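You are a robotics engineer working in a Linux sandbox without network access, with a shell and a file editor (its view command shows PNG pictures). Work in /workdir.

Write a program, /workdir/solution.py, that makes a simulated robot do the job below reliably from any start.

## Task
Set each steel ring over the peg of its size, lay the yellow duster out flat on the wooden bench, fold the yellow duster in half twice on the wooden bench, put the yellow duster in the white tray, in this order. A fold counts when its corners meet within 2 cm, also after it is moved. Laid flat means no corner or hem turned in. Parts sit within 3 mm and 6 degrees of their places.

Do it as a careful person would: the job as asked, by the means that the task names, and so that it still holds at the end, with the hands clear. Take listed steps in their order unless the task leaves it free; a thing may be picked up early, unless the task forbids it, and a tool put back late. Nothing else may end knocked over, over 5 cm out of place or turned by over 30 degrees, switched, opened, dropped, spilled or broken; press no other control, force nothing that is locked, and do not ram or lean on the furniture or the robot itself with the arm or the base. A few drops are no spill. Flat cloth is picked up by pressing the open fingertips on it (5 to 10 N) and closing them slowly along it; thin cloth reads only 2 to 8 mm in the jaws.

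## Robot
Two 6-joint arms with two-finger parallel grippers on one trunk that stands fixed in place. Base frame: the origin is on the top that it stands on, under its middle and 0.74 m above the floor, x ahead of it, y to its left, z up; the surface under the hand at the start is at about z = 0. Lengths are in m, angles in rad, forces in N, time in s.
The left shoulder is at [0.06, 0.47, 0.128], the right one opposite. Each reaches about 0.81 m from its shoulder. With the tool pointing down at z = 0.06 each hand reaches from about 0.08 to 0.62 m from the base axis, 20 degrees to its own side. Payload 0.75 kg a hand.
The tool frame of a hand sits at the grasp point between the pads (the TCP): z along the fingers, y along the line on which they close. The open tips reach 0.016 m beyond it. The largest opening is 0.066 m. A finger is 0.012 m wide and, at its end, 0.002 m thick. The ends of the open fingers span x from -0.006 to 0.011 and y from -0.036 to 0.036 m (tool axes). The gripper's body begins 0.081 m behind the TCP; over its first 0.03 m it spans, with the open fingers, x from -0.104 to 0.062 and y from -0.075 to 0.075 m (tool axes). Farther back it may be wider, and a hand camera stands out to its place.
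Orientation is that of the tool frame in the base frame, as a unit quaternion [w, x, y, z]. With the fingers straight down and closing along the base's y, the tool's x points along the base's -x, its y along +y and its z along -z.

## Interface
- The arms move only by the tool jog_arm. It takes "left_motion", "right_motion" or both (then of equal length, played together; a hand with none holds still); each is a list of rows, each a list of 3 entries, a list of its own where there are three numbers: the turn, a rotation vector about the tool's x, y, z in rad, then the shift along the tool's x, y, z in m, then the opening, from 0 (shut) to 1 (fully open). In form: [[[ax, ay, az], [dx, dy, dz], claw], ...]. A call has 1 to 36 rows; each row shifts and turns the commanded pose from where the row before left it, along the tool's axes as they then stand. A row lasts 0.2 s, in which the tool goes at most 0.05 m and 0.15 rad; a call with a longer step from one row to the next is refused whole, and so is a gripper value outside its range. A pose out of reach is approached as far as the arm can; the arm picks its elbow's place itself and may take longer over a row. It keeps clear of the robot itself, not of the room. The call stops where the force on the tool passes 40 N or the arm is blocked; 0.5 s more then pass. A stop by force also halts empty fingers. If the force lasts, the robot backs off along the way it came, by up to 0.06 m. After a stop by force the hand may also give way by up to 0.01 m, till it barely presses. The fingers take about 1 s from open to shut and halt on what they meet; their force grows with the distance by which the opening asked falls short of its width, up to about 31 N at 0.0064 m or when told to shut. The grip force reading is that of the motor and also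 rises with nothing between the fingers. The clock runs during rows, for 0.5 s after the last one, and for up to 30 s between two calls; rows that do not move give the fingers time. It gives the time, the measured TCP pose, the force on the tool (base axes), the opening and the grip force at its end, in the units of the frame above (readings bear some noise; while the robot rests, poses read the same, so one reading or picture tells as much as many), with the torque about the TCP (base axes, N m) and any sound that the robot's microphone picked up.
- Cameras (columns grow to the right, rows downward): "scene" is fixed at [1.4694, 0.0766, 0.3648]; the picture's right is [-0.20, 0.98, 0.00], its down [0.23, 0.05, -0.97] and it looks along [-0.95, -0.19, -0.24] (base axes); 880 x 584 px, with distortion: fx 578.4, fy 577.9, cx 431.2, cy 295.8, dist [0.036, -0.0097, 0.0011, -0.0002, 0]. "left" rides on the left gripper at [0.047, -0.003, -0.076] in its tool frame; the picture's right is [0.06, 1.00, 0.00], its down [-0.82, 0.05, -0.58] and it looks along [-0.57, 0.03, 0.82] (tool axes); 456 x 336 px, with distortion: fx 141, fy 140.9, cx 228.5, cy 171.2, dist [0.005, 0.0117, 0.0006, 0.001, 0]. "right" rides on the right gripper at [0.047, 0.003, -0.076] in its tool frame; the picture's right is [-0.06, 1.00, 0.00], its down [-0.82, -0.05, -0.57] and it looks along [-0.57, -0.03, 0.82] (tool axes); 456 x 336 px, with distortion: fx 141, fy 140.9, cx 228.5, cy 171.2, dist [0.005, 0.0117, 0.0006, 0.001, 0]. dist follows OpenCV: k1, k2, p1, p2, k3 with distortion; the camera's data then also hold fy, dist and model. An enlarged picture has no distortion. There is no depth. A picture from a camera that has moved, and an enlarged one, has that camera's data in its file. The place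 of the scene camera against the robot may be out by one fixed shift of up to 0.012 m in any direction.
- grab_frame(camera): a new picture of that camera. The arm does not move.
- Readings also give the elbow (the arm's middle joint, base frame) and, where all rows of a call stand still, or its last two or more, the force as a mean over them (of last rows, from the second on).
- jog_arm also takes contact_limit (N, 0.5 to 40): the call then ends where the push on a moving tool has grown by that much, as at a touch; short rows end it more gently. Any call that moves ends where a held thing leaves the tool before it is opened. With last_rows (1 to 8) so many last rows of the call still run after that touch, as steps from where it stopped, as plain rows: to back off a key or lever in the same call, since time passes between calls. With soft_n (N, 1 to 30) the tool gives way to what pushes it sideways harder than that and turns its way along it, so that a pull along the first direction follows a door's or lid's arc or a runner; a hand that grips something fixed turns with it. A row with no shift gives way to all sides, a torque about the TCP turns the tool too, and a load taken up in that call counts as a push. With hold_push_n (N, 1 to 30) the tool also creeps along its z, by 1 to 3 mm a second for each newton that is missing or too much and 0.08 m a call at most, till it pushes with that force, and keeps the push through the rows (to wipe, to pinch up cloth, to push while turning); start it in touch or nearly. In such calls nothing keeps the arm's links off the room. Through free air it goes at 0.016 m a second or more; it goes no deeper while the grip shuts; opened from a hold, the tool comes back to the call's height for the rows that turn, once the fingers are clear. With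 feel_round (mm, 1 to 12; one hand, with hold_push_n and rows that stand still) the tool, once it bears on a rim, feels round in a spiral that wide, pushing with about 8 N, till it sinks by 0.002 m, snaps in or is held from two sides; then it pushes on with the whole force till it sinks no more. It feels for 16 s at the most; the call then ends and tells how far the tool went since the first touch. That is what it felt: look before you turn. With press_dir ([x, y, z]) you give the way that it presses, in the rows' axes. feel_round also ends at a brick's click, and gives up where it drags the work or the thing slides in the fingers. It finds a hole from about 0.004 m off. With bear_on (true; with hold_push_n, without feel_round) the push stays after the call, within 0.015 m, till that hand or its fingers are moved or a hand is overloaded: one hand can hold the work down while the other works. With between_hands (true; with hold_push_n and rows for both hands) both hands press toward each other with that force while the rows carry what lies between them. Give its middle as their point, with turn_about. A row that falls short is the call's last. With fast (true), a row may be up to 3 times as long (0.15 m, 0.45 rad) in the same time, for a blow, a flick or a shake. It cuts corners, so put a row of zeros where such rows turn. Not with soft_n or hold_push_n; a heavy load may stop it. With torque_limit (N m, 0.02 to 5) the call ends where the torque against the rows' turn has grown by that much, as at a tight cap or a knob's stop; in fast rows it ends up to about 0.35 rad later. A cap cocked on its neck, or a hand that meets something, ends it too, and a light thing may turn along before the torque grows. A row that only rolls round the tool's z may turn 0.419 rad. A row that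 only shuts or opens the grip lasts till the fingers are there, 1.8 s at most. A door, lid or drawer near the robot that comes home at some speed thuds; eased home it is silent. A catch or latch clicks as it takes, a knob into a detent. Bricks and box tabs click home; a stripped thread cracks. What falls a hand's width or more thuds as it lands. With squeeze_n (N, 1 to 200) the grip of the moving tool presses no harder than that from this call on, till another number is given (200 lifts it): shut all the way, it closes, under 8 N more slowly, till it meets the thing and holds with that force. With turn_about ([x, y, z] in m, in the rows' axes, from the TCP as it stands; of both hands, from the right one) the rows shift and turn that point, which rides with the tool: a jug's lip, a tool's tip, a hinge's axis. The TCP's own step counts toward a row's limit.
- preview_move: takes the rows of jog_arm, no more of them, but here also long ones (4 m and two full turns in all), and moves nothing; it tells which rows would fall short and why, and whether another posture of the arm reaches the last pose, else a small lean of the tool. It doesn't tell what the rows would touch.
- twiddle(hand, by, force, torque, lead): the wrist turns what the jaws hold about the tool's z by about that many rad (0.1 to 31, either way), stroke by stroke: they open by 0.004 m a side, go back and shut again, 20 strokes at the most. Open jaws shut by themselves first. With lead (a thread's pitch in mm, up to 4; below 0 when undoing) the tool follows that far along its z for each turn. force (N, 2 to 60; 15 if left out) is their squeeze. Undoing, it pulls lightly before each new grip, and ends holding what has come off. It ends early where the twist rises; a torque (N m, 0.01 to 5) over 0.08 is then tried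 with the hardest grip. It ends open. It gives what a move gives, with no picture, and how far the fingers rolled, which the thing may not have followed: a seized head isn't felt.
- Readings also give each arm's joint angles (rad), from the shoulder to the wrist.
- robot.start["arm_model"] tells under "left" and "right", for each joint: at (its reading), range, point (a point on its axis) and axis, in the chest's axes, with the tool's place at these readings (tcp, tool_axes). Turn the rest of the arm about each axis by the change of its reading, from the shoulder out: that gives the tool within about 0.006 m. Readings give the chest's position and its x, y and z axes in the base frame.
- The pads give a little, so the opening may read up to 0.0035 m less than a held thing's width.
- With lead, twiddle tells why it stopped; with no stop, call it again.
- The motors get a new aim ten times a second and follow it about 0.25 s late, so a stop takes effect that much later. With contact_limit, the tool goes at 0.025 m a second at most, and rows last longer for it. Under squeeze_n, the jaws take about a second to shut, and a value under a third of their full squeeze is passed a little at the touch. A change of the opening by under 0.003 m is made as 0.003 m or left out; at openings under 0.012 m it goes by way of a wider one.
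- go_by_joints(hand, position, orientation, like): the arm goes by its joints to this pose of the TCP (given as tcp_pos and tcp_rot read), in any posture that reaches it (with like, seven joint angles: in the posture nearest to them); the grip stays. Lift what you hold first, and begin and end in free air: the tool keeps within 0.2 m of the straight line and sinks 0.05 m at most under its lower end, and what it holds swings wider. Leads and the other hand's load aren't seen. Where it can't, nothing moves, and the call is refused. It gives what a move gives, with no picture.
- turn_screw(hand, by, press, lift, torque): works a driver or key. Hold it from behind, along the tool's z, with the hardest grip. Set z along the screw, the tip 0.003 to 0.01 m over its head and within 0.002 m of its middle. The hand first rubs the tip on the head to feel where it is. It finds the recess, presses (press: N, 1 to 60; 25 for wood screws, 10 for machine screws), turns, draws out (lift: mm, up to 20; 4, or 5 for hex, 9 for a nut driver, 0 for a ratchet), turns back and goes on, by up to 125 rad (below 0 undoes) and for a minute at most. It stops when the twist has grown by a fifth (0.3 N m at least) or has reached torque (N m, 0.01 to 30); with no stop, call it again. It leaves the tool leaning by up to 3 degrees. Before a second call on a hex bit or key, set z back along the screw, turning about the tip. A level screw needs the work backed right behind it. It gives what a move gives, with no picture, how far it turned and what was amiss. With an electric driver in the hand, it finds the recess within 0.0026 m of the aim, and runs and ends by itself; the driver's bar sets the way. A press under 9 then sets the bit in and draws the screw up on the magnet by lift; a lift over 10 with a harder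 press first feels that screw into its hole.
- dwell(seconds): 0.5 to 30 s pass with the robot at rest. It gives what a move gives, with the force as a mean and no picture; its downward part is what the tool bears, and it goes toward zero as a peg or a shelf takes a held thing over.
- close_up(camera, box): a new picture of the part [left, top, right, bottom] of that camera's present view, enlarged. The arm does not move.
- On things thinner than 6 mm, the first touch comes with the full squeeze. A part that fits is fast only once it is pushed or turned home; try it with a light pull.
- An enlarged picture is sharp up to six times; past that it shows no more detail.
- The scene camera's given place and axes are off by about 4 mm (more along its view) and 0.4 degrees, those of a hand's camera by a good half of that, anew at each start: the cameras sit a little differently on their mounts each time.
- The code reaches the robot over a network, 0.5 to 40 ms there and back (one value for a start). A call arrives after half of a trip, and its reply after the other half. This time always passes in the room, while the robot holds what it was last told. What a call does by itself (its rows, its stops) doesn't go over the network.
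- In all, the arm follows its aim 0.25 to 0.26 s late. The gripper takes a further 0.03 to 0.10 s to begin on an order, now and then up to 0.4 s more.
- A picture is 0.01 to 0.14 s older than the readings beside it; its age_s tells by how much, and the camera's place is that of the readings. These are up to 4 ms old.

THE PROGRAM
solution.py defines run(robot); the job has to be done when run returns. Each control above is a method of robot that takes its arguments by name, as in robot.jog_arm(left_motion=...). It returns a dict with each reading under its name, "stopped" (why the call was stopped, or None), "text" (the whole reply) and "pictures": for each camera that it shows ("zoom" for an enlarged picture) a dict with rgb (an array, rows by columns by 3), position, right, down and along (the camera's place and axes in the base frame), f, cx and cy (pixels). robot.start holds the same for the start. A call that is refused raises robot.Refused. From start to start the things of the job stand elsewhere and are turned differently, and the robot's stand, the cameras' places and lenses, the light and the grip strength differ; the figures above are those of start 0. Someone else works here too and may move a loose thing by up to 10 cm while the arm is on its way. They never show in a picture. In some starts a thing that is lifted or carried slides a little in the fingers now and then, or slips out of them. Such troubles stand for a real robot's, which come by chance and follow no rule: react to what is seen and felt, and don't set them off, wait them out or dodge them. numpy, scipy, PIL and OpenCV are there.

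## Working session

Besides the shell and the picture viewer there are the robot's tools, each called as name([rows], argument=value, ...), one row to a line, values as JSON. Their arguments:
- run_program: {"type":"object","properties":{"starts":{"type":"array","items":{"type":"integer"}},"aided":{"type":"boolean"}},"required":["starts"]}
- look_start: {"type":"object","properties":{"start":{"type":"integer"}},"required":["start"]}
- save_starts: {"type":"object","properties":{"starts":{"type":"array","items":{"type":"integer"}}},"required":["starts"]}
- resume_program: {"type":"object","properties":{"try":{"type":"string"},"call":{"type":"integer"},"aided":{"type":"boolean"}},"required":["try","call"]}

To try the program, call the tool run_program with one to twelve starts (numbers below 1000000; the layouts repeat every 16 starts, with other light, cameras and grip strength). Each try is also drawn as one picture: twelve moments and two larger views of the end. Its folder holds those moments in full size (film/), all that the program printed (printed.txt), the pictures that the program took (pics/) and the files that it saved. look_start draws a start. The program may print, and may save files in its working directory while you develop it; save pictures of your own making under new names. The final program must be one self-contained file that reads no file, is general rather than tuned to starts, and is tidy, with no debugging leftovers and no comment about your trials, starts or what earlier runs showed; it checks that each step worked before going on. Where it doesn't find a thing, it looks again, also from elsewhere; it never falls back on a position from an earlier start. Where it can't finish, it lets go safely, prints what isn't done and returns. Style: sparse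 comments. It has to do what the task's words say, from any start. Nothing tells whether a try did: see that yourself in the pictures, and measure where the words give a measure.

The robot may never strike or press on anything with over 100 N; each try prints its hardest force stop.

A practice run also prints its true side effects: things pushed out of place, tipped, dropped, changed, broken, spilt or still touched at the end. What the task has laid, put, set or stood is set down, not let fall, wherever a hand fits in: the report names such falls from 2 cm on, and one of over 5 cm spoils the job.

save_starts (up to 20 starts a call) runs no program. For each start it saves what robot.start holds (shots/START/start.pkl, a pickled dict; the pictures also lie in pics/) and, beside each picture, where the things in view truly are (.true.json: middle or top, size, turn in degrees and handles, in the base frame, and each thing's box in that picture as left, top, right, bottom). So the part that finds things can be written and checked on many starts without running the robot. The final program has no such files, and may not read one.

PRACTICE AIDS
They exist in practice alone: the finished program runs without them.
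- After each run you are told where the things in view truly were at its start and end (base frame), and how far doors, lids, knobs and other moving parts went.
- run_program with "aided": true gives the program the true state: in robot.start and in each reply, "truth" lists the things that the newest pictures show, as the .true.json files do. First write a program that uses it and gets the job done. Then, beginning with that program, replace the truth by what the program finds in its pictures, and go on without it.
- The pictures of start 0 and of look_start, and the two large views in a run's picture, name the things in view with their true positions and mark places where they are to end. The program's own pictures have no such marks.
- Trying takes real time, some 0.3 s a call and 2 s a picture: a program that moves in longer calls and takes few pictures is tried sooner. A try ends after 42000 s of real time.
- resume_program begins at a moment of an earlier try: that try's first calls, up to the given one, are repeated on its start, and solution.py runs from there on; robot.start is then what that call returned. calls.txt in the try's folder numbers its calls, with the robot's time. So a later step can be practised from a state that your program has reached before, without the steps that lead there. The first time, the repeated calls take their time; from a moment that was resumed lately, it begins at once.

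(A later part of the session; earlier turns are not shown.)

```bash
cd /workdir && cat src/see.py
```

```text
BORES = (30, 24, 20, 16, 12, 8)
OUTER = dict(zip(BORES, (0.0534, 0.0473, 0.0423, 0.0373, 0.0322, 0.0272)))
PEG_PLACE = dict(zip(BORES, (0.0, 0.0611, 0.1167, 0.1673, 0.2128, 0.2533)))
THICK = 0.014
CHAMFER = 0.0009
BOARD = 0.010
SEAT = 0.0263
PEG_TOP = 0.043
GRID = 0.0015
ROUND = np.stack([level(a) for a in np.linspace(0, 2 * np.pi, 36, endpoint=False)])


class View:
    """An undistorted picture from a hand's camera."""

    def __init__(self, picture, hand):
        self.hand, self.reading, self.opening = hand, hand.reading, hand.width
        self.focal = picture["f"]
        self.middle = np.array([picture["cx"], picture["cy"]])
        pos, rot = self.reading
        axes = Rotation.from_matrix(np.c_[picture["right"], picture["down"], picture["along"]]).as_matrix()
        self.swing = (rot @ hand.mount[1]).T @ axes
        self.locate()
        self.rgb = picture["rgb"]
        self.logs = np.log(cv2.GaussianBlur(self.rgb.astype(np.float32), (0, 0), 0.8) + 6)
        light = np.exp(self.logs).mean(2)
        self.layers = np.dstack([light / np.median(light), 1.5 * (self.logs[..., 0] - self.logs[..., 2])])

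    def locate(self):
        self.pos, rot = self.hand.camera(self.reading)
        self.rot = rot @ self.swing

    def clear(self, points):
        """Which points are in the picture and not behind a finger."""
        pos, rot = self.hand.true(*self.reading)
        lens, rays = (self.pos - pos) @ rot, (points - self.pos) @ rot
        near = lens + rays * (lens[0] - 0.012) / np.maximum(-rays[..., :1], 1e-6)
        far = lens + rays / np.maximum(-rays[..., :1] / (lens[0] + 0.007), rays[..., 2:] / (TIP - lens[2]))
        aside = abs(near[..., 1]) - self.opening / 2
        hidden = (near[..., 2] < TIP + 0.004 - 0.4 * np.maximum(0, aside - 0.005)) & (abs(far[..., 1]) > self.opening / 2 - 0.005)
        return self.inside(self.project(points)) & ~hidden

    def plan(self, centre, half):
        """The ground round a point as seen from above: places, log colours and where they are valid."""
        ticks = np.arange(-half, half + GRID / 2, GRID)
        places = centre + np.stack(np.meshgrid(ticks, ticks, [0.0], indexing="ij"), -1)[:, :, 0]
        valid = self.clear(places)
        if valid.sum() < 100:
            raise Trouble("the camera does not show the place")
        return places, self.sample(self.logs, self.project(places)), valid

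    def project(self, points):
        local = (points - self.pos) @ self.rot
        return self.focal * local[..., :2] / np.maximum(local[..., 2:], 1e-3) + self.middle

    def ground(self, pixels, z):
        flat = (pixels - self.middle) / self.focal
        rays = np.concatenate([flat, np.ones_like(flat[..., :1])], -1) @ self.rot.T
        return self.pos + rays * (z - self.pos[2]) / np.minimum(rays[..., 2:], -0.02)

    def inside(self, pixels, margin=2):
        return ((pixels >= margin) & (pixels < np.array(self.rgb.shape[1::-1]) - margin)).all(-1)

    def pixel(self, point):
        """Size of a pixel at the point."""
        return (point - self.pos) @ self.rot[:, 2] / self.focal

    @staticmethod
    def sample(image, pixels):
        flat = pixels.reshape(-1, pixels.shape[-2], 2).astype(np.float32)
        values = np.concatenate([cv2.remap(image, part, None, cv2.INTER_LINEAR, borderMode=cv2.BORDER_REPLICATE)
                                 for part in np.array_split(flat, len(flat) // 30000 + 1)])
        return values.reshape(pixels.shape[:-1] + image.shape[2:])

    def grain(self, blur):
        """Edge directions as doubled angles, of nearly unit length where an edge is clear."""
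        smooth = cv2.GaussianBlur(self.layers, (0, 0), blur)
        slope = (np.gradient(smooth, axis=1) + 1j * np.gradient(smooth, axis=0)) * blur
        field = (slope ** 2).sum(2) / ((abs(slope) ** 2).sum(2) + 0.07 ** 2)
        return np.dstack([field.real, field.imag]).astype(np.float32)

    def normals(self, points, tangents):
        pixels = self.project(points)
        along = unit(self.project(points + 1e-4 * tangents) - pixels)
        return pixels, along[..., ::-1] * [1, -1]

    def agreement(self, grain, points, tangents):
        pixels, across = self.normals(points, tangents)
        doubled = np.stack([across[..., 0] ** 2 - across[..., 1] ** 2, 2 * across[..., 0] * across[..., 1]], -1)
        return (self.sample(grain, pixels) * doubled).sum(-1) * self.inside(pixels)

    def snap(self, model, start, spread, windows):
        """Fits model(x) -> (points, tangents) to the edges nearby; gives x and which points lie on one."""
        x = np.array(start, float)
        for window in windows:
            points, tangents = model(x)
            pixels, across = self.normals(points, tangents)
            size = self.pixel(points.mean(0))
            span = max(2.5, window / size)
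            steps = np.linspace(-span, span, 41)
            profile = self.sample(self.layers, pixels[:, None] + across[:, None] * steps[:, None])
            strength = norm(gaussian_filter1d(profile, 1.5, axis=1, order=1, mode="nearest")) * 20 / span
            peak = (strength * np.exp(-0.7 * (steps / span) ** 2)).argmax(1)
            weight = strength ** 2 * (abs(np.arange(41) - peak[:, None]) <= 3) + 1e-12
            edges = pixels + across * ((weight * steps).sum(1) / weight.sum(1))[:, None]
            seen = self.inside(pixels, 4) & (strength[np.arange(len(peak)), peak] > 0.025) & (abs(peak - 20) < 18)
            noise = max(0.5, 0.12 * span)

            def misfit(x):
                off = ((self.project(model(x)[0]) - edges) * across).sum(1) / noise
                return np.r_[np.sign(off) * np.sqrt(np.log1p(off ** 2)) * seen, (x - start) / spread]

            x = least_squares(misfit, x, x_scale=spread, max_nfev=12).x
        return x, seen & (abs(misfit(x)[:len(seen)]) < 1.3)


def ring_edges(top, lean, bore, sight, bias=0.0):
    """Rims of a ring's upper face with its chamfers; lean is its turn about the base's x and y."""
    axes = turn(np.r_[lean, 0.0])
    spokes, axis = ROUND @ axes.T, axes[:, 2]
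    outward = np.r_[spokes, -spokes]
    shown = ((outward + axis) @ sight < 0)[:, None]
    rims = np.r_[spokes * OUTER[bore] / 2, spokes * bore / 2000] + bias * outward - CHAMFER * np.where(shown, axis, outward)
    return np.asarray(top)[..., None, :] + rims, np.cross(axis, outward)


class Ring:
    def __init__(self, top, lean, bore, score):
        self.top, self.lean, self.bore, self.score = top, lean, bore, score
        self.axis = turn(np.r_[lean, 0.0])[:, 2]
        self.middle = top - self.axis * THICK / 2
        self.tilt = norm(lean)


def fit_ring(view, top, reach, bores=BORES, depth=(-0.008, 0.0, 0.008), leans=(0.28, 0.55)):
    """The ring whose upper face best fits the picture within reach of top."""
    step = max(0.0013, reach / 9)
    grain = view.grain(max(1.0, 0.7 * step / view.pixel(top)))
    sight = unit(top - view.pos)
    side = unit(np.cross(sight, level(0.3)))
    ticks = np.arange(-reach, reach + 1e-6, step)
    places = np.array([top + a * side + b * np.cross(sight, side) for a in ticks for b in ticks if np.hypot(a, b) <= reach])
    places = view.ground(view.project(places), top[2])
    tilts = [np.zeros(2)] + [lean * spoke[:2] for lean in leans for spoke in ROUND[::4 if lean < 0.4 else 3]]
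    tilts = [lean for lean in tilts if not lean.any() or turn(np.r_[lean, 0.0])[:, 2] @ sight < -0.3]
    trials = []
    for bore in bores:
        for lean in tilts:
            tops = np.concatenate([places + unit(places - view.pos) * d for d in (depth if not lean.any() else (0.0,))])
            points, tangents = ring_edges(tops, lean, bore, sight)
            match = view.agreement(grain, points[:, ::2], tangents[::2]).mean(1)
            trials.append((match.max() - 0.1 * norm(lean), bore, np.r_[tops[match.argmax()], lean, 0.0]))
    grain = view.grain(max(1.0, 0.0005 / view.pixel(top)))
    rings = []
    for _, bore, start in sorted(trials, key=lambda trial: -trial[0])[:4]:
        def model(x):
            return ring_edges(x[:3], x[3:5], bore, sight, x[5])
        x, _ = view.snap(model, start, np.array([0.006, 0.006, 0.006, 0.15, 0.15, 0.0001]), (0.003, 0.002, 0.0012, 0.001))
        rings.append(Ring(x[:3], x[3:5], bore, view.agreement(grain, *model(x)).mean()))
    return max(rings, key=lambda ring: ring.score - 0.1 * ring.tilt - 4 * abs(ring.top[2] - top[2]))


def peaks(score, least, apart):
    found = np.argwhere((score == maximum_filter(score, apart)) & (score > least))
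    return sorted(map(tuple, found), key=lambda index: -score[index])


def yellowness(logs):
    """About 0 for wood and greys, above for yellow, below for red."""
    return 2.25 * logs[..., 1] - 1.25 * logs[..., 0] - logs[..., 2]


def band(image, inner, outer):
    """Mean of a plan image over a circular band round each place."""
    count = int(outer / GRID) + 1
    radius = norm(np.mgrid[-count:count + 1, -count:count + 1].T) * GRID
    kernel = np.clip((outer - radius) / GRID + 0.5, 0, 1) * (radius >= inner)
    return cv2.filter2D(image.astype(np.float32), -1, kernel / kernel.sum())


def spot_rings(view, centre, half):
    """Places that look like a bright grey band round a hole."""
    places, logs, valid = view.plan(at(centre, THICK + BOARD / 2), half)
    light, warmth = logs.mean(2), logs[..., 0] - logs[..., 2]
    cold = np.percentile(warmth[valid], 65) - warmth
    steel = np.clip((cold - 0.22) / 0.16, 0, 1) * np.clip((light - np.median(light[valid]) + 0.3) / 0.2, 0, 1)
    steel *= valid & (cold < 0.95)
    scores = [band(steel, bore / 2000, outer / 2) - 0.55 * band(steel, 0, bore / 2500)
              - 0.55 * band(steel, outer / 2 + 0.002, outer / 2 + 0.008) for bore, outer in OUTER.items()]
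    return [places[index] for index in peaks(np.max(scores, 0) * valid, 0.36, 31)]


def peg_top(stand, bore):
    """A stand is [x, y, z, yaw] of the top of its largest peg."""
    return stand[:3] + PEG_PLACE[bore] * level(stand[3])


def fit_peg(view, top, bore, reach):
    """The place and score of the peg's top that best fits the picture within reach of top."""
    far = ROUND @ unit(at(top - view.pos, 0)) > 0
    tangents = np.cross(UP, ROUND)

    def model(x):
        rim = ROUND * (bore / 2000 - 0.0005 + x[2]) - np.outer(np.where(far, 0.0015, PEG_TOP - SEAT), UP)
        return at(x, top[2]) + rim, tangents

    step = max(0.0008, reach / 8)
    ticks = np.arange(-reach, reach + 1e-6, step)
    shifts = np.stack(np.meshgrid(ticks, ticks, [0.0]), -1).reshape(-1, 1, 3)
    grain = view.grain(max(1.0, 0.7 * step / view.pixel(top)))
    match = view.agreement(grain, model(at(top, 0))[0] + shifts, tangents).mean(1)
    x, _ = view.snap(model, at(top, 0) + shifts[match.argmax(), 0], np.array([0.003, 0.003, 0.0003]), (0.002, 0.0012, 0.001))
    return at(x, top[2]), view.agreement(view.grain(max(1.0, 0.0005 / view.pixel(top))), *model(x)).mean()


def spot_pegs(view, centre, half, least=3.6):
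    """{bore: top} for a row of dark grey discs with the stand's spacing and sizes."""
    places, logs, valid = view.plan(at(centre, (PEG_TOP + SEAT) / 2), half)
    row, sizes = np.array(list(PEG_PLACE.values())), np.array(BORES) / 2000 - 0.0005
    red = 2 * logs[..., 0] - logs[..., 2]
    scores = np.array([band(red, size + 0.002, size + 0.006) - band(red, 0.4 * size, size + 0.0005) for size in sizes])
    rough = np.array([abs(band(red, 0.4 * size, size) - band(red, 0, 0.5 * size)) for size in sizes])
    scores = (scores - rough) * (band(valid, 0, 0.006) > 0.9)
    found = peaks(scores.max(0), 0.35, 17)[:30]
    spots, radii = np.array([places[i] for i in found]), np.array([sizes[scores[:, i, j].argmax()] for i, j in found])
    best, pegs = least, {}
    for i, j in np.ndindex(len(spots), len(spots)):
        for k in range(4):
            scale = norm(spots[j] - spots[i]) / (row[k + 2] - row[k])
            if abs(scale - 1) < 0.15:
                guesses = spots[i] + np.outer((row - row[k]) * scale, unit(spots[j] - spots[i]))
                misses = (norm(guesses[:, None] - spots) / 0.012) ** 2 + ((radii - sizes[:, None] * scale) / 0.005) ** 2
                fits = np.maximum(0, 1 - misses.min(1))
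                if fits.sum() - abs(scale - 1) > best:
                    best = fits.sum() - abs(scale - 1)
                    pegs = {bore: spots[n] for bore, n, fit in zip(BORES, misses.argmin(1), fits) if fit > 0}
    return {bore: view.ground(view.project(spot + UP * (PEG_TOP - SEAT) / 2), PEG_TOP) for bore, spot in pegs.items()}


class Mark:
    """A thing that stays in place while it is seen from several sides: [x, y, z, yaw]."""

    def __init__(self, place, height, leeway):
        self.place, self.height, self.leeway = np.array(place, float), height, leeway


class Survey:
    """Learns the arms' errors and the marks' places together from sightings."""

    def __init__(self, hands):
        self.hands = hands
        self.sightings = []

    def add(self, view, mark, point, along=0.0, ranged=False):
        pos, rot = view.hand.camera(view.reading)
        self.sightings.append((view.hand, view.reading, (point - pos) @ rot, mark, along, ranged))

    def solve(self):
        marks = list({id(sighting[3]): sighting[3] for sighting in self.sightings}.values())
        count = len(ARM_ERRORS)
        for sweep in range(4):
            weights = np.concatenate([1 / ARM_ERRORS] * 2 + [[1, 1, 1 / mark.leeway, 1] for mark in marks])
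            misses = np.concatenate([-hand.errors for hand in self.hands]
                                    + [[0, 0, mark.height - mark.place[2], 0] for mark in marks])
            matrix, values, frames = [np.diag(weights)], [weights * misses], {}
            for hand, reading, local, mark, along, ranged in self.sightings:
                if id(reading) not in frames:
                    frames[id(reading)] = hand.camera(reading) + hand.joints(*reading)
                pos, rot, points, axes = frames[id(reading)]
                ray, distance = rot @ unit(local), norm(local)
                point = mark.place[:3] + along * level(mark.place[3])
                slopes = np.zeros((3, len(weights)))
                first, place = count * self.hands.index(hand), 2 * count + 4 * marks.index(mark)
                slopes[:, first:first + count] = np.r_[np.cross(axes, point - points), np.eye(3),
                                                       np.cross(reading[1].T, point - pos), reading[1].T].T
                slopes[:, place:place + 4] = -np.c_[np.eye(3), along * level(mark.place[3] + np.pi / 2)]
                scale = (np.eye(3) - np.outer(ray, ray)) / (0.0005 + 0.002 * distance)
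                scale += np.outer(ray, ray) / (distance * (0.015 if ranged else 1.0))
                miss = scale @ (point - pos - rot @ local)
                trust = 1 / np.sqrt(1 + miss @ miss / (400, 36, 9, 9)[sweep])
                matrix.append(trust * scale @ slopes)
                values.append(trust * miss)
            matrix = np.vstack(matrix)
            change = np.linalg.solve(matrix.T @ matrix, matrix.T @ np.concatenate(values))
            for hand, part in zip(self.hands, change[:2 * count].reshape(2, -1)):
                hand.errors = hand.errors + part
            for mark, part in zip(marks, change[2 * count:].reshape(-1, 4)):
                mark.place = mark.place + part
        log('   survey misses', np.sort([norm(v) for v in values[1:]])[[len(values) // 2 - 1, -1]], len(values) - 1)  # dev
```

```bash
cd /workdir && cat src/rings.py && cat src/dev.py
```

```text
GRASP = np.array([0.0, 0.0, 0.010])
SEARCH = (("right", (0.53, -0.26), 1.3), ("right", (0.3, -0.15), 0.3), ("right", (0.57, -0.17), None),
          ("right", (0.4, -0.03), None), ("left", (0.52, -0.1), -1.4), ("left", (0.3, 0.0), -0.6),
          ("left", (0.62, 0.04), None), ("right", (0.2, -0.1), None), ("right", (0.55, -0.42), -0.9),
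          ("left", (0.4, 0.22), None))


class Held:
    """A ring in the jaws: its middle in tool axes, and the tool's tilt that makes it level."""

    def __init__(self, hand, ring):
        pose = hand.now
        rot = axes_of(pose)
        axis = ring.axis @ rot
        self.bore = ring.bore
        self.middle = (ring.middle - pose[:3]) @ rot
        self.tilt = np.arctan2(-axis[0], -axis[2])


class Rings:
    """Finds the rings and sets each over its peg."""

    def __init__(self, body):
        self.body = body
        self.survey = Survey(body.hands)
        self.stand = None
        self.loose = {}
        self.seated = set()

    def missing(self):
        return [bore for bore in BORES if bore not in self.seated]

    def run(self):
        self.search(6, 0.05)
        for _ in range(20):
            if not self.missing():
                return
            try:
                if self.stand is None or not self.loose:
                    self.search(1, 0.012)
                shoulder = self.body.right.shoulder
                self.fetch(min(self.loose, key=lambda bore: norm(self.loose[bore].place[:3] - shoulder)))
            except Trouble as trouble:
                print("Trying again:", trouble)
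                log('TROUBLE', trouble)  # dev

    def search(self, least, slack):
        """Looks over the bench until the stand and the rings that are left are known."""
        for count, (side, place, yaw) in enumerate(SEARCH):
            if count >= least and self.stand and set(self.missing()) <= set(self.loose):
                return
            hand, centre = getattr(self.body, side), at(place, 0.0)
            self.body.alone(hand, hand.pose(centre, yaw, spot=eye(0.35, 0.15)), 0.23, grip=JAW, hold=1)
            DEV['tag'] = 'survey'  # dev
            view = self.body.picture(hand, centre, 1.4)
            self.see_stand(view, centre, slack)
            for top in self.spots(view, centre, 0.3)[:8]:
                DEV['tag'] = 'spot'  # dev
                close = self.body.picture(hand, top, min(6.0, 24 * norm(top - view.pos)))
                self.note(close, fit_ring(close, top, 0.005), slack)
            self.survey.solve()
            dev_marks(self)  # dev
        if self.stand is None or not self.loose:
            raise Trouble("the stand or the rings are not to be seen")

    def spots(self, view, centre, half):
        """Tops of what may be rings, apart from those that are done."""
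        tops = []
        for top in spot_rings(view, centre, half):
            raised = view.ground(view.project(top), SEAT + THICK)
            pegs = [bore for bore in BORES if self.stand and norm(raised - peg_top(self.stand.place, bore)) < 0.016]
            if not self.seated.intersection(pegs) and view.clear(top + 0.014 * ROUND).all():
                tops.append(raised if pegs else top)
        return tops

    def see_stand(self, view, centre, slack):
        fits = {bore: fit_peg(view, top, bore, 0.004) for bore, top in spot_pegs(view, centre, 0.3).items()}
        tops = {bore: top for bore, (top, score) in fits.items() if score > 0.5}
        log('   pegs', {b: round(float(s), 2) for b, (t, s) in fits.items()})  # dev
        if len(tops) < 4:
            return
        first, last = max(tops), min(tops)
        yaw = heading(tops[last] - tops[first])
        place = np.r_[tops[first] - PEG_PLACE[first] * level(yaw), yaw]
        if self.stand is None or norm((place - self.stand.place)[:2]) > 1.5 * slack:
            self.stand = Mark(place, PEG_TOP, 0.0003)
        for bore, top in tops.items():
            self.survey.add(view, self.stand, top, PEG_PLACE[bore])

    def note(self, view, ring, slack):
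        """Keeps a sighting of a ring; False if it is a poor one or the ring is on its peg."""
        log('   ring', ring.bore, ring.top, round(np.degrees(ring.tilt)), round(ring.score, 2))  # dev
        if ring.score < 0.62 or view.clear(ring.top + ROUND * OUTER[ring.bore] / 2).mean() < 0.9:
            return False
        if self.stand and self.sits(view, ring):
            self.seated.add(ring.bore)
            self.loose.pop(ring.bore, None)
            return False
        mark = self.loose.get(ring.bore)
        if mark is None or norm(mark.place[:3] - ring.top) > slack:
            mark = self.loose[ring.bore] = Mark(np.r_[ring.top, 0.0], THICK + BOARD / 2, 0.006)
        self.seated.discard(ring.bore)
        self.survey.add(view, mark, ring.top, ranged=True)
        return True

    def sits(self, view, ring, peg=None, leeway=0.004):
        peg = peg_top(self.stand.place, ring.bore) if peg is None else peg
        off = norm((view.ground(view.project(ring.top), SEAT + THICK) - peg)[:2])
        return off < leeway and ring.tilt < 0.15 and ring.top[2] < SEAT + THICK + 0.008

    def fetch(self, bore):
        body, top = self.body, self.loose[bore].place[:3]

        def lean(hand):
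            try:
                return hand.pose(top, spot=GRASP, spare=0.003)[4]
            except Trouble:
                return np.pi

        hand = body.right if lean(body.right) <= max(0.7, lean(body.left)) else body.left
        view, ring = self.inspect(hand, bore)
        held = self.grasp(hand, view, ring)
        try:
            if hand is body.right and self.seat(hand, held):
                return
        except Trouble:
            self.stage(hand, held)
            raise
        self.stage(hand, held)

    def inspect(self, hand, bore):
        """A last close look at a ring, which follows it if it has been moved."""
        mark = self.loose.pop(bore)
        top = mark.place[:3]
        for _ in range(3):
            self.body.alone(hand, hand.pose(top, spot=eye(0.17, 0.2)), 0.085, grip=JAW, hold=1)
            DEV['tag'] = f'ring{bore}'  # dev
            view = self.body.picture(hand, top, 3.0)
            ring = fit_ring(view, top, 0.009)
            if ring.score > 0.62 and abs(ring.top[2] - top[2]) < 0.012:
                if ring.bore == bore:
                    self.loose[bore] = mark
                if not self.note(view, ring, 0.007):
                    raise Trouble("that ring needs no moving")
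                mark = self.loose.pop(ring.bore)
                self.survey.solve()
                rests = [z for z in (THICK, THICK + BOARD) if abs(mark.place[2] - z) < 0.005 and ring.tilt < 0.1]
                if rests:
                    mark.height, mark.leeway = rests[0], 0.0005
                    self.survey.solve()
                view.locate()
                return view, Ring(mark.place[:3], ring.lean * (not rests), ring.bore, ring.score)
            wide = self.body.picture(hand, top, 1.2)
            spots = [spot for spot in self.spots(wide, top, 0.15)
                     if all(norm(spot - other.place[:3]) > 0.025 for other in self.loose.values())]
            if not spots:
                break
            top = min(spots, key=lambda spot: norm(spot - top))
        raise Trouble(f"the {bore} mm ring is not where it was")

    def clutter(self, view, centre, half, boards):
        """Places round a point, and which of them something stands on."""
        places, logs, valid = view.plan(centre, half)
        hue = yellowness(logs)
        taken = valid & ((hue > 0.35) | (boards & (hue < -0.38)))
        for bore, mark in self.loose.items():
            taken |= norm((places - mark.place[:3])[..., :2]) < OUTER[bore] / 2 + 0.003
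        along = (places - self.stand.place[:3]) @ turn(self.stand.place[3] * UP)
        if centre[2] < SEAT:
            taken |= (abs(along[..., 0] - 0.12) < 0.162) & (abs(along[..., 1]) < 0.035 - 0.05 * along[..., 0])
        return places, taken

    def grasp(self, hand, view, ring):
        body = self.body
        radius = OUTER[ring.bore] / 2
        opening = min(JAW, 2 * radius + 0.02)
        places, taken = self.clutter(view, at(ring.middle, max(0.0, ring.middle[2] - THICK / 2)), 0.06, ring.middle[2] < 0.013)
        wanted = body.right.pose(peg_top(self.stand.place, ring.bore) + 0.03 * UP, spot=GRASP)[4]
        choices = []
        for swing in np.radians(np.arange(-90, 91, 10)):
            yaw = hand.bearing(ring.middle) + swing
            ahead, aside = ring.axis @ level(yaw), ring.axis @ level(yaw + np.pi / 2)
            tilt = np.clip(wanted - np.arcsin(ahead), -0.45, 0.6)
            try:
                pose = hand.pose(ring.middle + (0.002 + 0.003 * ring.tilt) * UP, yaw, tilt, GRASP, 0.006)
            except Trouble:
                continue
            local = abs((places - ring.middle) @ turn(yaw * UP))
            fingers = (local[..., 0] < 0.011) & (local[..., 1] > radius) & (local[..., 1] < opening / 2 + 0.007)
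            cost = 6 * taken[fingers].mean() + 0.25 * swing ** 2 + 3 * abs(aside) + 3 * abs(pose[4] - tilt)
            choices.append((cost + 20 * max(0.0, abs(pose[4]) - 0.85), pose))
        if not choices:
            raise Trouble(f"the {ring.bore} mm ring is out of reach")
        pose = min(choices, key=lambda choice: choice[0])[1]
        dev_grasp(hand, ring, pose)  # dev
        rise = 0.016 + radius * np.sin(ring.tilt) / 2
        body.move({hand: moved(pose, (rise + 0.025) * UP)}, grip=opening)
        body.ease(hand, moved(pose, rise * UP), 0.0025)
        body.shift(hand, (pose[2] - hand.now[2]) * UP, speed=0.06)
        if hand.now[2] > pose[2] + 0.006 + 0.008 * ring.tilt:
            body.shift(hand, 0.04 * UP)
            self.loose[ring.bore] = Mark(np.r_[ring.top, 0.0], ring.top[2], 0.006)
            raise Trouble("a finger came down on something")
        body.move({hand: hand.aim}, grip=0.0)
        held = Held(hand, ring)
        if not -0.004 < hand.width - 2 * radius < 0.002:
            body.move({hand: hand.aim}, grip=opening)
            body.shift(hand, 0.05 * UP)
            self.loose[ring.bore] = Mark(np.r_[ring.top, 0.0], ring.top[2], 0.006)
            raise Trouble(f"the {ring.bore} mm ring was not gripped well")
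        return held

    @staticmethod
    def check_grip(hand, held):
        if hand.width < OUTER[held.bore] - 0.008:
            raise Trouble(f"the {held.bore} mm ring slipped out")

    def stage(self, hand, held):
        """Sets a held ring down on free bench, where the right hand can take it squarely."""
        body, centre = self.body, np.array([0.26, -0.04, 0.0])
        if hand.width < 0.015:
            return
        tilt = np.clip(held.tilt, -0.4, 0.85)
        body.alone(hand, hand.pose(at(centre, 0.05) + 0.07 * level(hand.bearing(centre)), tilt=tilt, spot=held.middle), 0.06)
        self.check_grip(hand, held)
        DEV['tag'] = 'stage'  # dev
        view = body.picture(hand, centre, 1.0)
        places, taken = self.clutter(view, centre, 0.12, True)
        for top in spot_rings(view, centre, 0.14):
            taken |= norm(places - top) < 0.03
        room = np.minimum(cv2.distanceTransform((~taken).astype(np.uint8), cv2.DIST_L2, 5) * GRID, 0.06)
        spot = places[np.unravel_index((room - 0.3 * norm(places - centre)).argmax(), room.shape)]
        lowest = THICK / 2 + OUTER[held.bore] / 2 * abs(np.sin(tilt - held.tilt))
        pose = hand.pose(at(spot, lowest + 0.008), tilt=tilt, spot=held.middle, spare=0.003)
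        body.move({hand: moved(pose, 0.035 * UP)})
        body.ease(hand, pose, 0.006)
        body.shift(hand, -0.007 * UP)
        body.move({hand: hand.aim}, grip=OUTER[held.bore] + 0.016)
        body.shift(hand, 0.05 * UP)
        self.loose[held.bore] = Mark(np.r_[at(spot, THICK), 0.0], THICK, 0.006)

    def sight(self, hand, held):
        """Measures the peg and the held ring in one picture."""
        top = peg_top(self.stand.place, held.bore)
        self.body.travel({hand: hand.pose(top, tilt=held.tilt, spot=eye(0.14, -0.02))}, 0.075, hold=1)
        self.check_grip(hand, held)
        rot = axes_of(hand.now)
        guess = hand.now[:3] + rot @ held.middle + THICK / 2 * UP
        DEV['tag'] = f'peg{held.bore}'  # dev
        view = self.body.picture(hand, 0.35 * top + 0.65 * guess, 2.2)
        peg, score = fit_peg(view, top, held.bore, 0.008)
        log('   peg', (peg - top) * 1000, round(score, 2))  # dev
        if score < 0.45:
            self.stand, stand = None, self.stand
            self.see_stand(self.body.picture(hand, top, 1.0), top, 0.0)
            raise Trouble(f"the {held.bore} mm peg is not where it was")
        if norm(peg - top) > 0.004:
            self.stand = Mark(self.stand.place + np.r_[peg - top, 0.0], PEG_TOP, 0.0003)
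        self.survey.add(view, self.stand, peg, PEG_PLACE[held.bore])
        self.survey.solve()
        pixel = view.project(peg)
        view.locate()
        ring = fit_ring(view, guess, 0.009, (held.bore,), (-0.004, 0.0, 0.004))
        peg = view.ground(pixel, PEG_TOP)
        dev_held(hand, held, ring, peg)  # dev
        if ring.score < 0.3:
            raise Trouble(f"the {held.bore} mm ring is not to be seen in the jaws")
        return peg, Held(hand, ring)

    def seat(self, hand, held):
        """Brings a held ring down over its peg. False if it has to be gripped anew."""
        body = self.body
        for _ in range(3):
            top = peg_top(self.stand.place, held.bore)
            if not -0.3 < held.tilt < 0.6 or hand.pose(top + 0.025 * UP, None, held.tilt, held.middle, 0.003)[4] > held.tilt + 0.05:
                return False
            peg, seen = self.sight(hand, held)
            held.middle = seen.middle
            held.tilt += (seen.tilt - held.tilt) * (1.0 if abs(seen.tilt - held.tilt) > 0.08 else 0.5)
            goal = hand.pose(peg + (THICK / 2 + 0.004) * UP, None, held.tilt, held.middle, 0.003)
            if goal[4] > held.tilt + 0.05 or held.tilt > 0.7:
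                return False
            body.move({hand: moved(goal, 0.025 * UP)})
            body.ease(hand, goal, 0.0009)
            self.check_grip(hand, held)
            dev_over(self, hand, held, peg)  # dev
            for step in range(1, 4):
                body.shift(hand, -0.006 * UP)
                sunk = goal[2] - hand.now[2]
                log('   sunk', (hand.now - goal) * 1000)  # dev
                if sunk < 0.006 * step - 0.0035:
                    break
            if sunk > 0.0105:
                body.move({hand: hand.aim}, grip=OUTER[held.bore] + 0.012)
                self.confirm(hand, held.bore, peg)
                return True
            body.shift(hand, 0.025 * UP, speed=0.08)
        return False

    def confirm(self, hand, bore, peg):
        top = at(peg, SEAT + THICK)
        self.body.move({hand: [moved(hand.aim, 0.03 * UP), hand.pose(top, spot=eye(0.15, 0.25))]}, hold=1)
        DEV['tag'] = f'placed{bore}'  # dev
        view = self.body.picture(hand, top, 3.0)
        ring = fit_ring(view, top, 0.012, (bore,))
        dev_placed(view, ring, peg)  # dev
        if ring.score > 0.35 and self.sits(view, ring, peg):
            self.seated.add(bore)
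        else:
            self.loose[bore] = Mark(np.r_[ring.top, 0.0], ring.top[2], 0.006)
import os, time, pickle, traceback
_LOG = open('log.txt', 'w', buffering=1)
_T0 = time.time()
DEV = {'truth': None, 'pics': 0, 't': 0, 'tag': '', 'n': 0}
START = int(os.getcwd().split('start')[-1].split('_')[0])
NAMES = {'eight': 8, 'twelve': 12, 'sixteen': 16, 'twenty': 20, 'twenty-four': 24, 'thirty': 30}
def log(*a):
    with np.printoptions(precision=4, suppress=True, linewidth=220):
        print(*a, file=_LOG)
def dev_note(body, r, rows=None, options=None):
    dev_merge(r); dt = r['time'] - DEV['t']; DEV['t'] = r['time']; DEV['n'] += 1
    DEV['read'] = {k: v for k, v in r.items() if k not in ('pictures', 'truth', 'text')}
    if DEV['t'] > DEV.get('limit', 1e9): raise SystemExit
    extra = [l[:200] for l in r['text'].split('\n') if not l.startswith(('left_', 'right_', 'chest', 'time', 'left joints allow', 'right joints allow', 'stops so far', 'truth'))]
    s = f"  [{time.time()-_T0:.0f}s t={r['time']:.1f} #{DEV['n']}]"
    for h in body.hands:
        if rows is None or h.side + '_motion' in rows:
            a = h.aim; e = (h.now - a) * 1000
            s += f" {h.side[0].upper()} {np.round(a,3).tolist()} e {np.round(e[:3],1).tolist()}{np.round(e[3:]).astype(int).tolist()} F {h.force.tolist()} w {h.width*1000:.1f}"
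    log(s, *extra)
    with open('moves.pkl', 'ab') as f:
        pickle.dump(dict(r={k: v for k, v in r.items() if k not in ('pictures', 'truth')}, sent={h.side: h.sent for h in body.hands}, rows=rows, options=options), f)
def dev_truth(name):
    T = [t for t in (DEV['truth'] or []) if name in t['name']]
    return T[0] if T else None
def dev_ring(bore):
    T = [t for t in (DEV['truth'] or []) if 'setting ring' in t['name'] and NAMES[t['name'].split()[0]] == bore]
    return T[0] if T else None
def dev_peg(bore):
    T = dev_truth('ring stand')
    return None if T is None else at(T['centre'], PEG_TOP) + [PEG_PLACE[bore] - 0.12, 0, 0]
def dev_cloth(tag=''):
    T = dev_truth('yellow duster')
    if T is None: return None
    c = np.array(T['own_corners'])
    log('DUSTER', tag, 'open', T['lies_open'], 'top', T['top_z'], 'own', T['own_corners'], 'sides', np.linalg.norm(c-np.roll(c,-1,0),axis=1).round(3), 'diag', np.linalg.norm(c[:2]-c[2:],axis=1).round(3))
    return T
def dev_pic(reply, name, box, body):
    p = list(reply['pictures'].values())[0]
    dev_merge(reply); DEV['n'] += 1
    e = dict(cam=name, box=box, tag=DEV['tag'], pic=dict(p, rgb=None), truth=reply.get('truth'), t=DEV['t'], n=DEV['pics'],
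             read=DEV.get('read'), png=cv2.imencode('.png', p['rgb'])[1].tobytes())
    if name != 'scene': e['errors'] = getattr(body, name).errors.copy()
    with open('log.pkl', 'ab') as f: pickle.dump(e, f)
    log('  pic', DEV['pics'], name, DEV['tag']); DEV['pics'] += 1
def dev_merge(r):
    DEV['truth'] = list({t['name']: t for t in (DEV['truth'] or []) + (r.get('truth') or [])}.values())
def dev_marks(R):
    log('MARKS stand', R.stand.place if R.stand else None, {b: (((m.place[:3] - dev_ring(b)['centre'] - [0, 0, .007]) * 1000).round().tolist() if dev_ring(b) else m.place[:3].round(3).tolist()) for b, m in R.loose.items()})
    for h in R.body.hands: log('   errors', h.side, (h.errors * 1000).round(1))
def dev_grasp(hand, ring, pose):
    T = dev_ring(ring.bore)
    log('GRASP', hand.side, ring.bore, ring.middle, 'tilt', round(np.degrees(ring.tilt)), 'swing', round(np.degrees(pose[3] - hand.bearing(pose))), 'tool', round(np.degrees(pose[4])), *([] if not T else ['err', ((ring.middle - T['centre']) * 1000).round(1), T['tilt']]))
def dev_held(hand, held, ring, peg):
    T = dev_ring(ring.bore); P = dev_peg(ring.bore); seen = Held(hand, ring)
    log('HELD', ring.bore, 'score', round(ring.score, 2), 'was', (held.middle * 1000).round(1), round(np.degrees(held.tilt), 1), 'seen', (seen.middle * 1000).round(1), round(np.degrees(seen.tilt), 1), 'lean', np.degrees(ring.lean).round(1),
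        *([] if not T or P is None else ['relerr', ((ring.middle - peg - T['centre'] + P) * 1000).round(1), 'ringz', round((ring.middle[2] - T['centre'][2]) * 1000, 1), 'tilt', T['tilt']]))
def dev_over(R, hand, held, peg):
    T = dev_ring(held.bore); P = dev_peg(held.bore)
    if T and P is not None: log('OVER', held.bore, ((T['centre'] - P) * 1000).round(1), T['tilt'])
def dev_placed(view, ring, peg):
    T = dev_ring(ring.bore); P = dev_peg(ring.bore)
    log('PLACED', ring.bore, 'score', round(ring.score, 2), 'off', ((view.ground(view.project(ring.top), SEAT + THICK) - peg) * 1000).round(1)[:2], 'z', round(ring.top[2] * 1000, 1), 'tilt', round(np.degrees(ring.tilt), 1), *([] if not T or P is None else ['true', ((T['centre'] - P) * 1000).round(1), T['tilt']]))
def dev_scene(body, P, zoom, tag):
    ref = body.robot.start['pictures']['scene']; q = (np.array(P) - ref['position']) @ np.array([ref['right'], ref['down'], ref['along']]).T
    size = np.array(ref['rgb'].shape[1::-1]); c = np.clip(ref['f'] * q[:2] / q[2] + [ref['cx'], ref['cy']] - size / zoom / 2, 0, size - size / zoom)
    box = np.r_[c, c + size / zoom].astype(int).tolist(); DEV['tag'] = tag
    dev_pic(body.robot.close_up(camera='scene', box=box), 'scene', box, body)
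```

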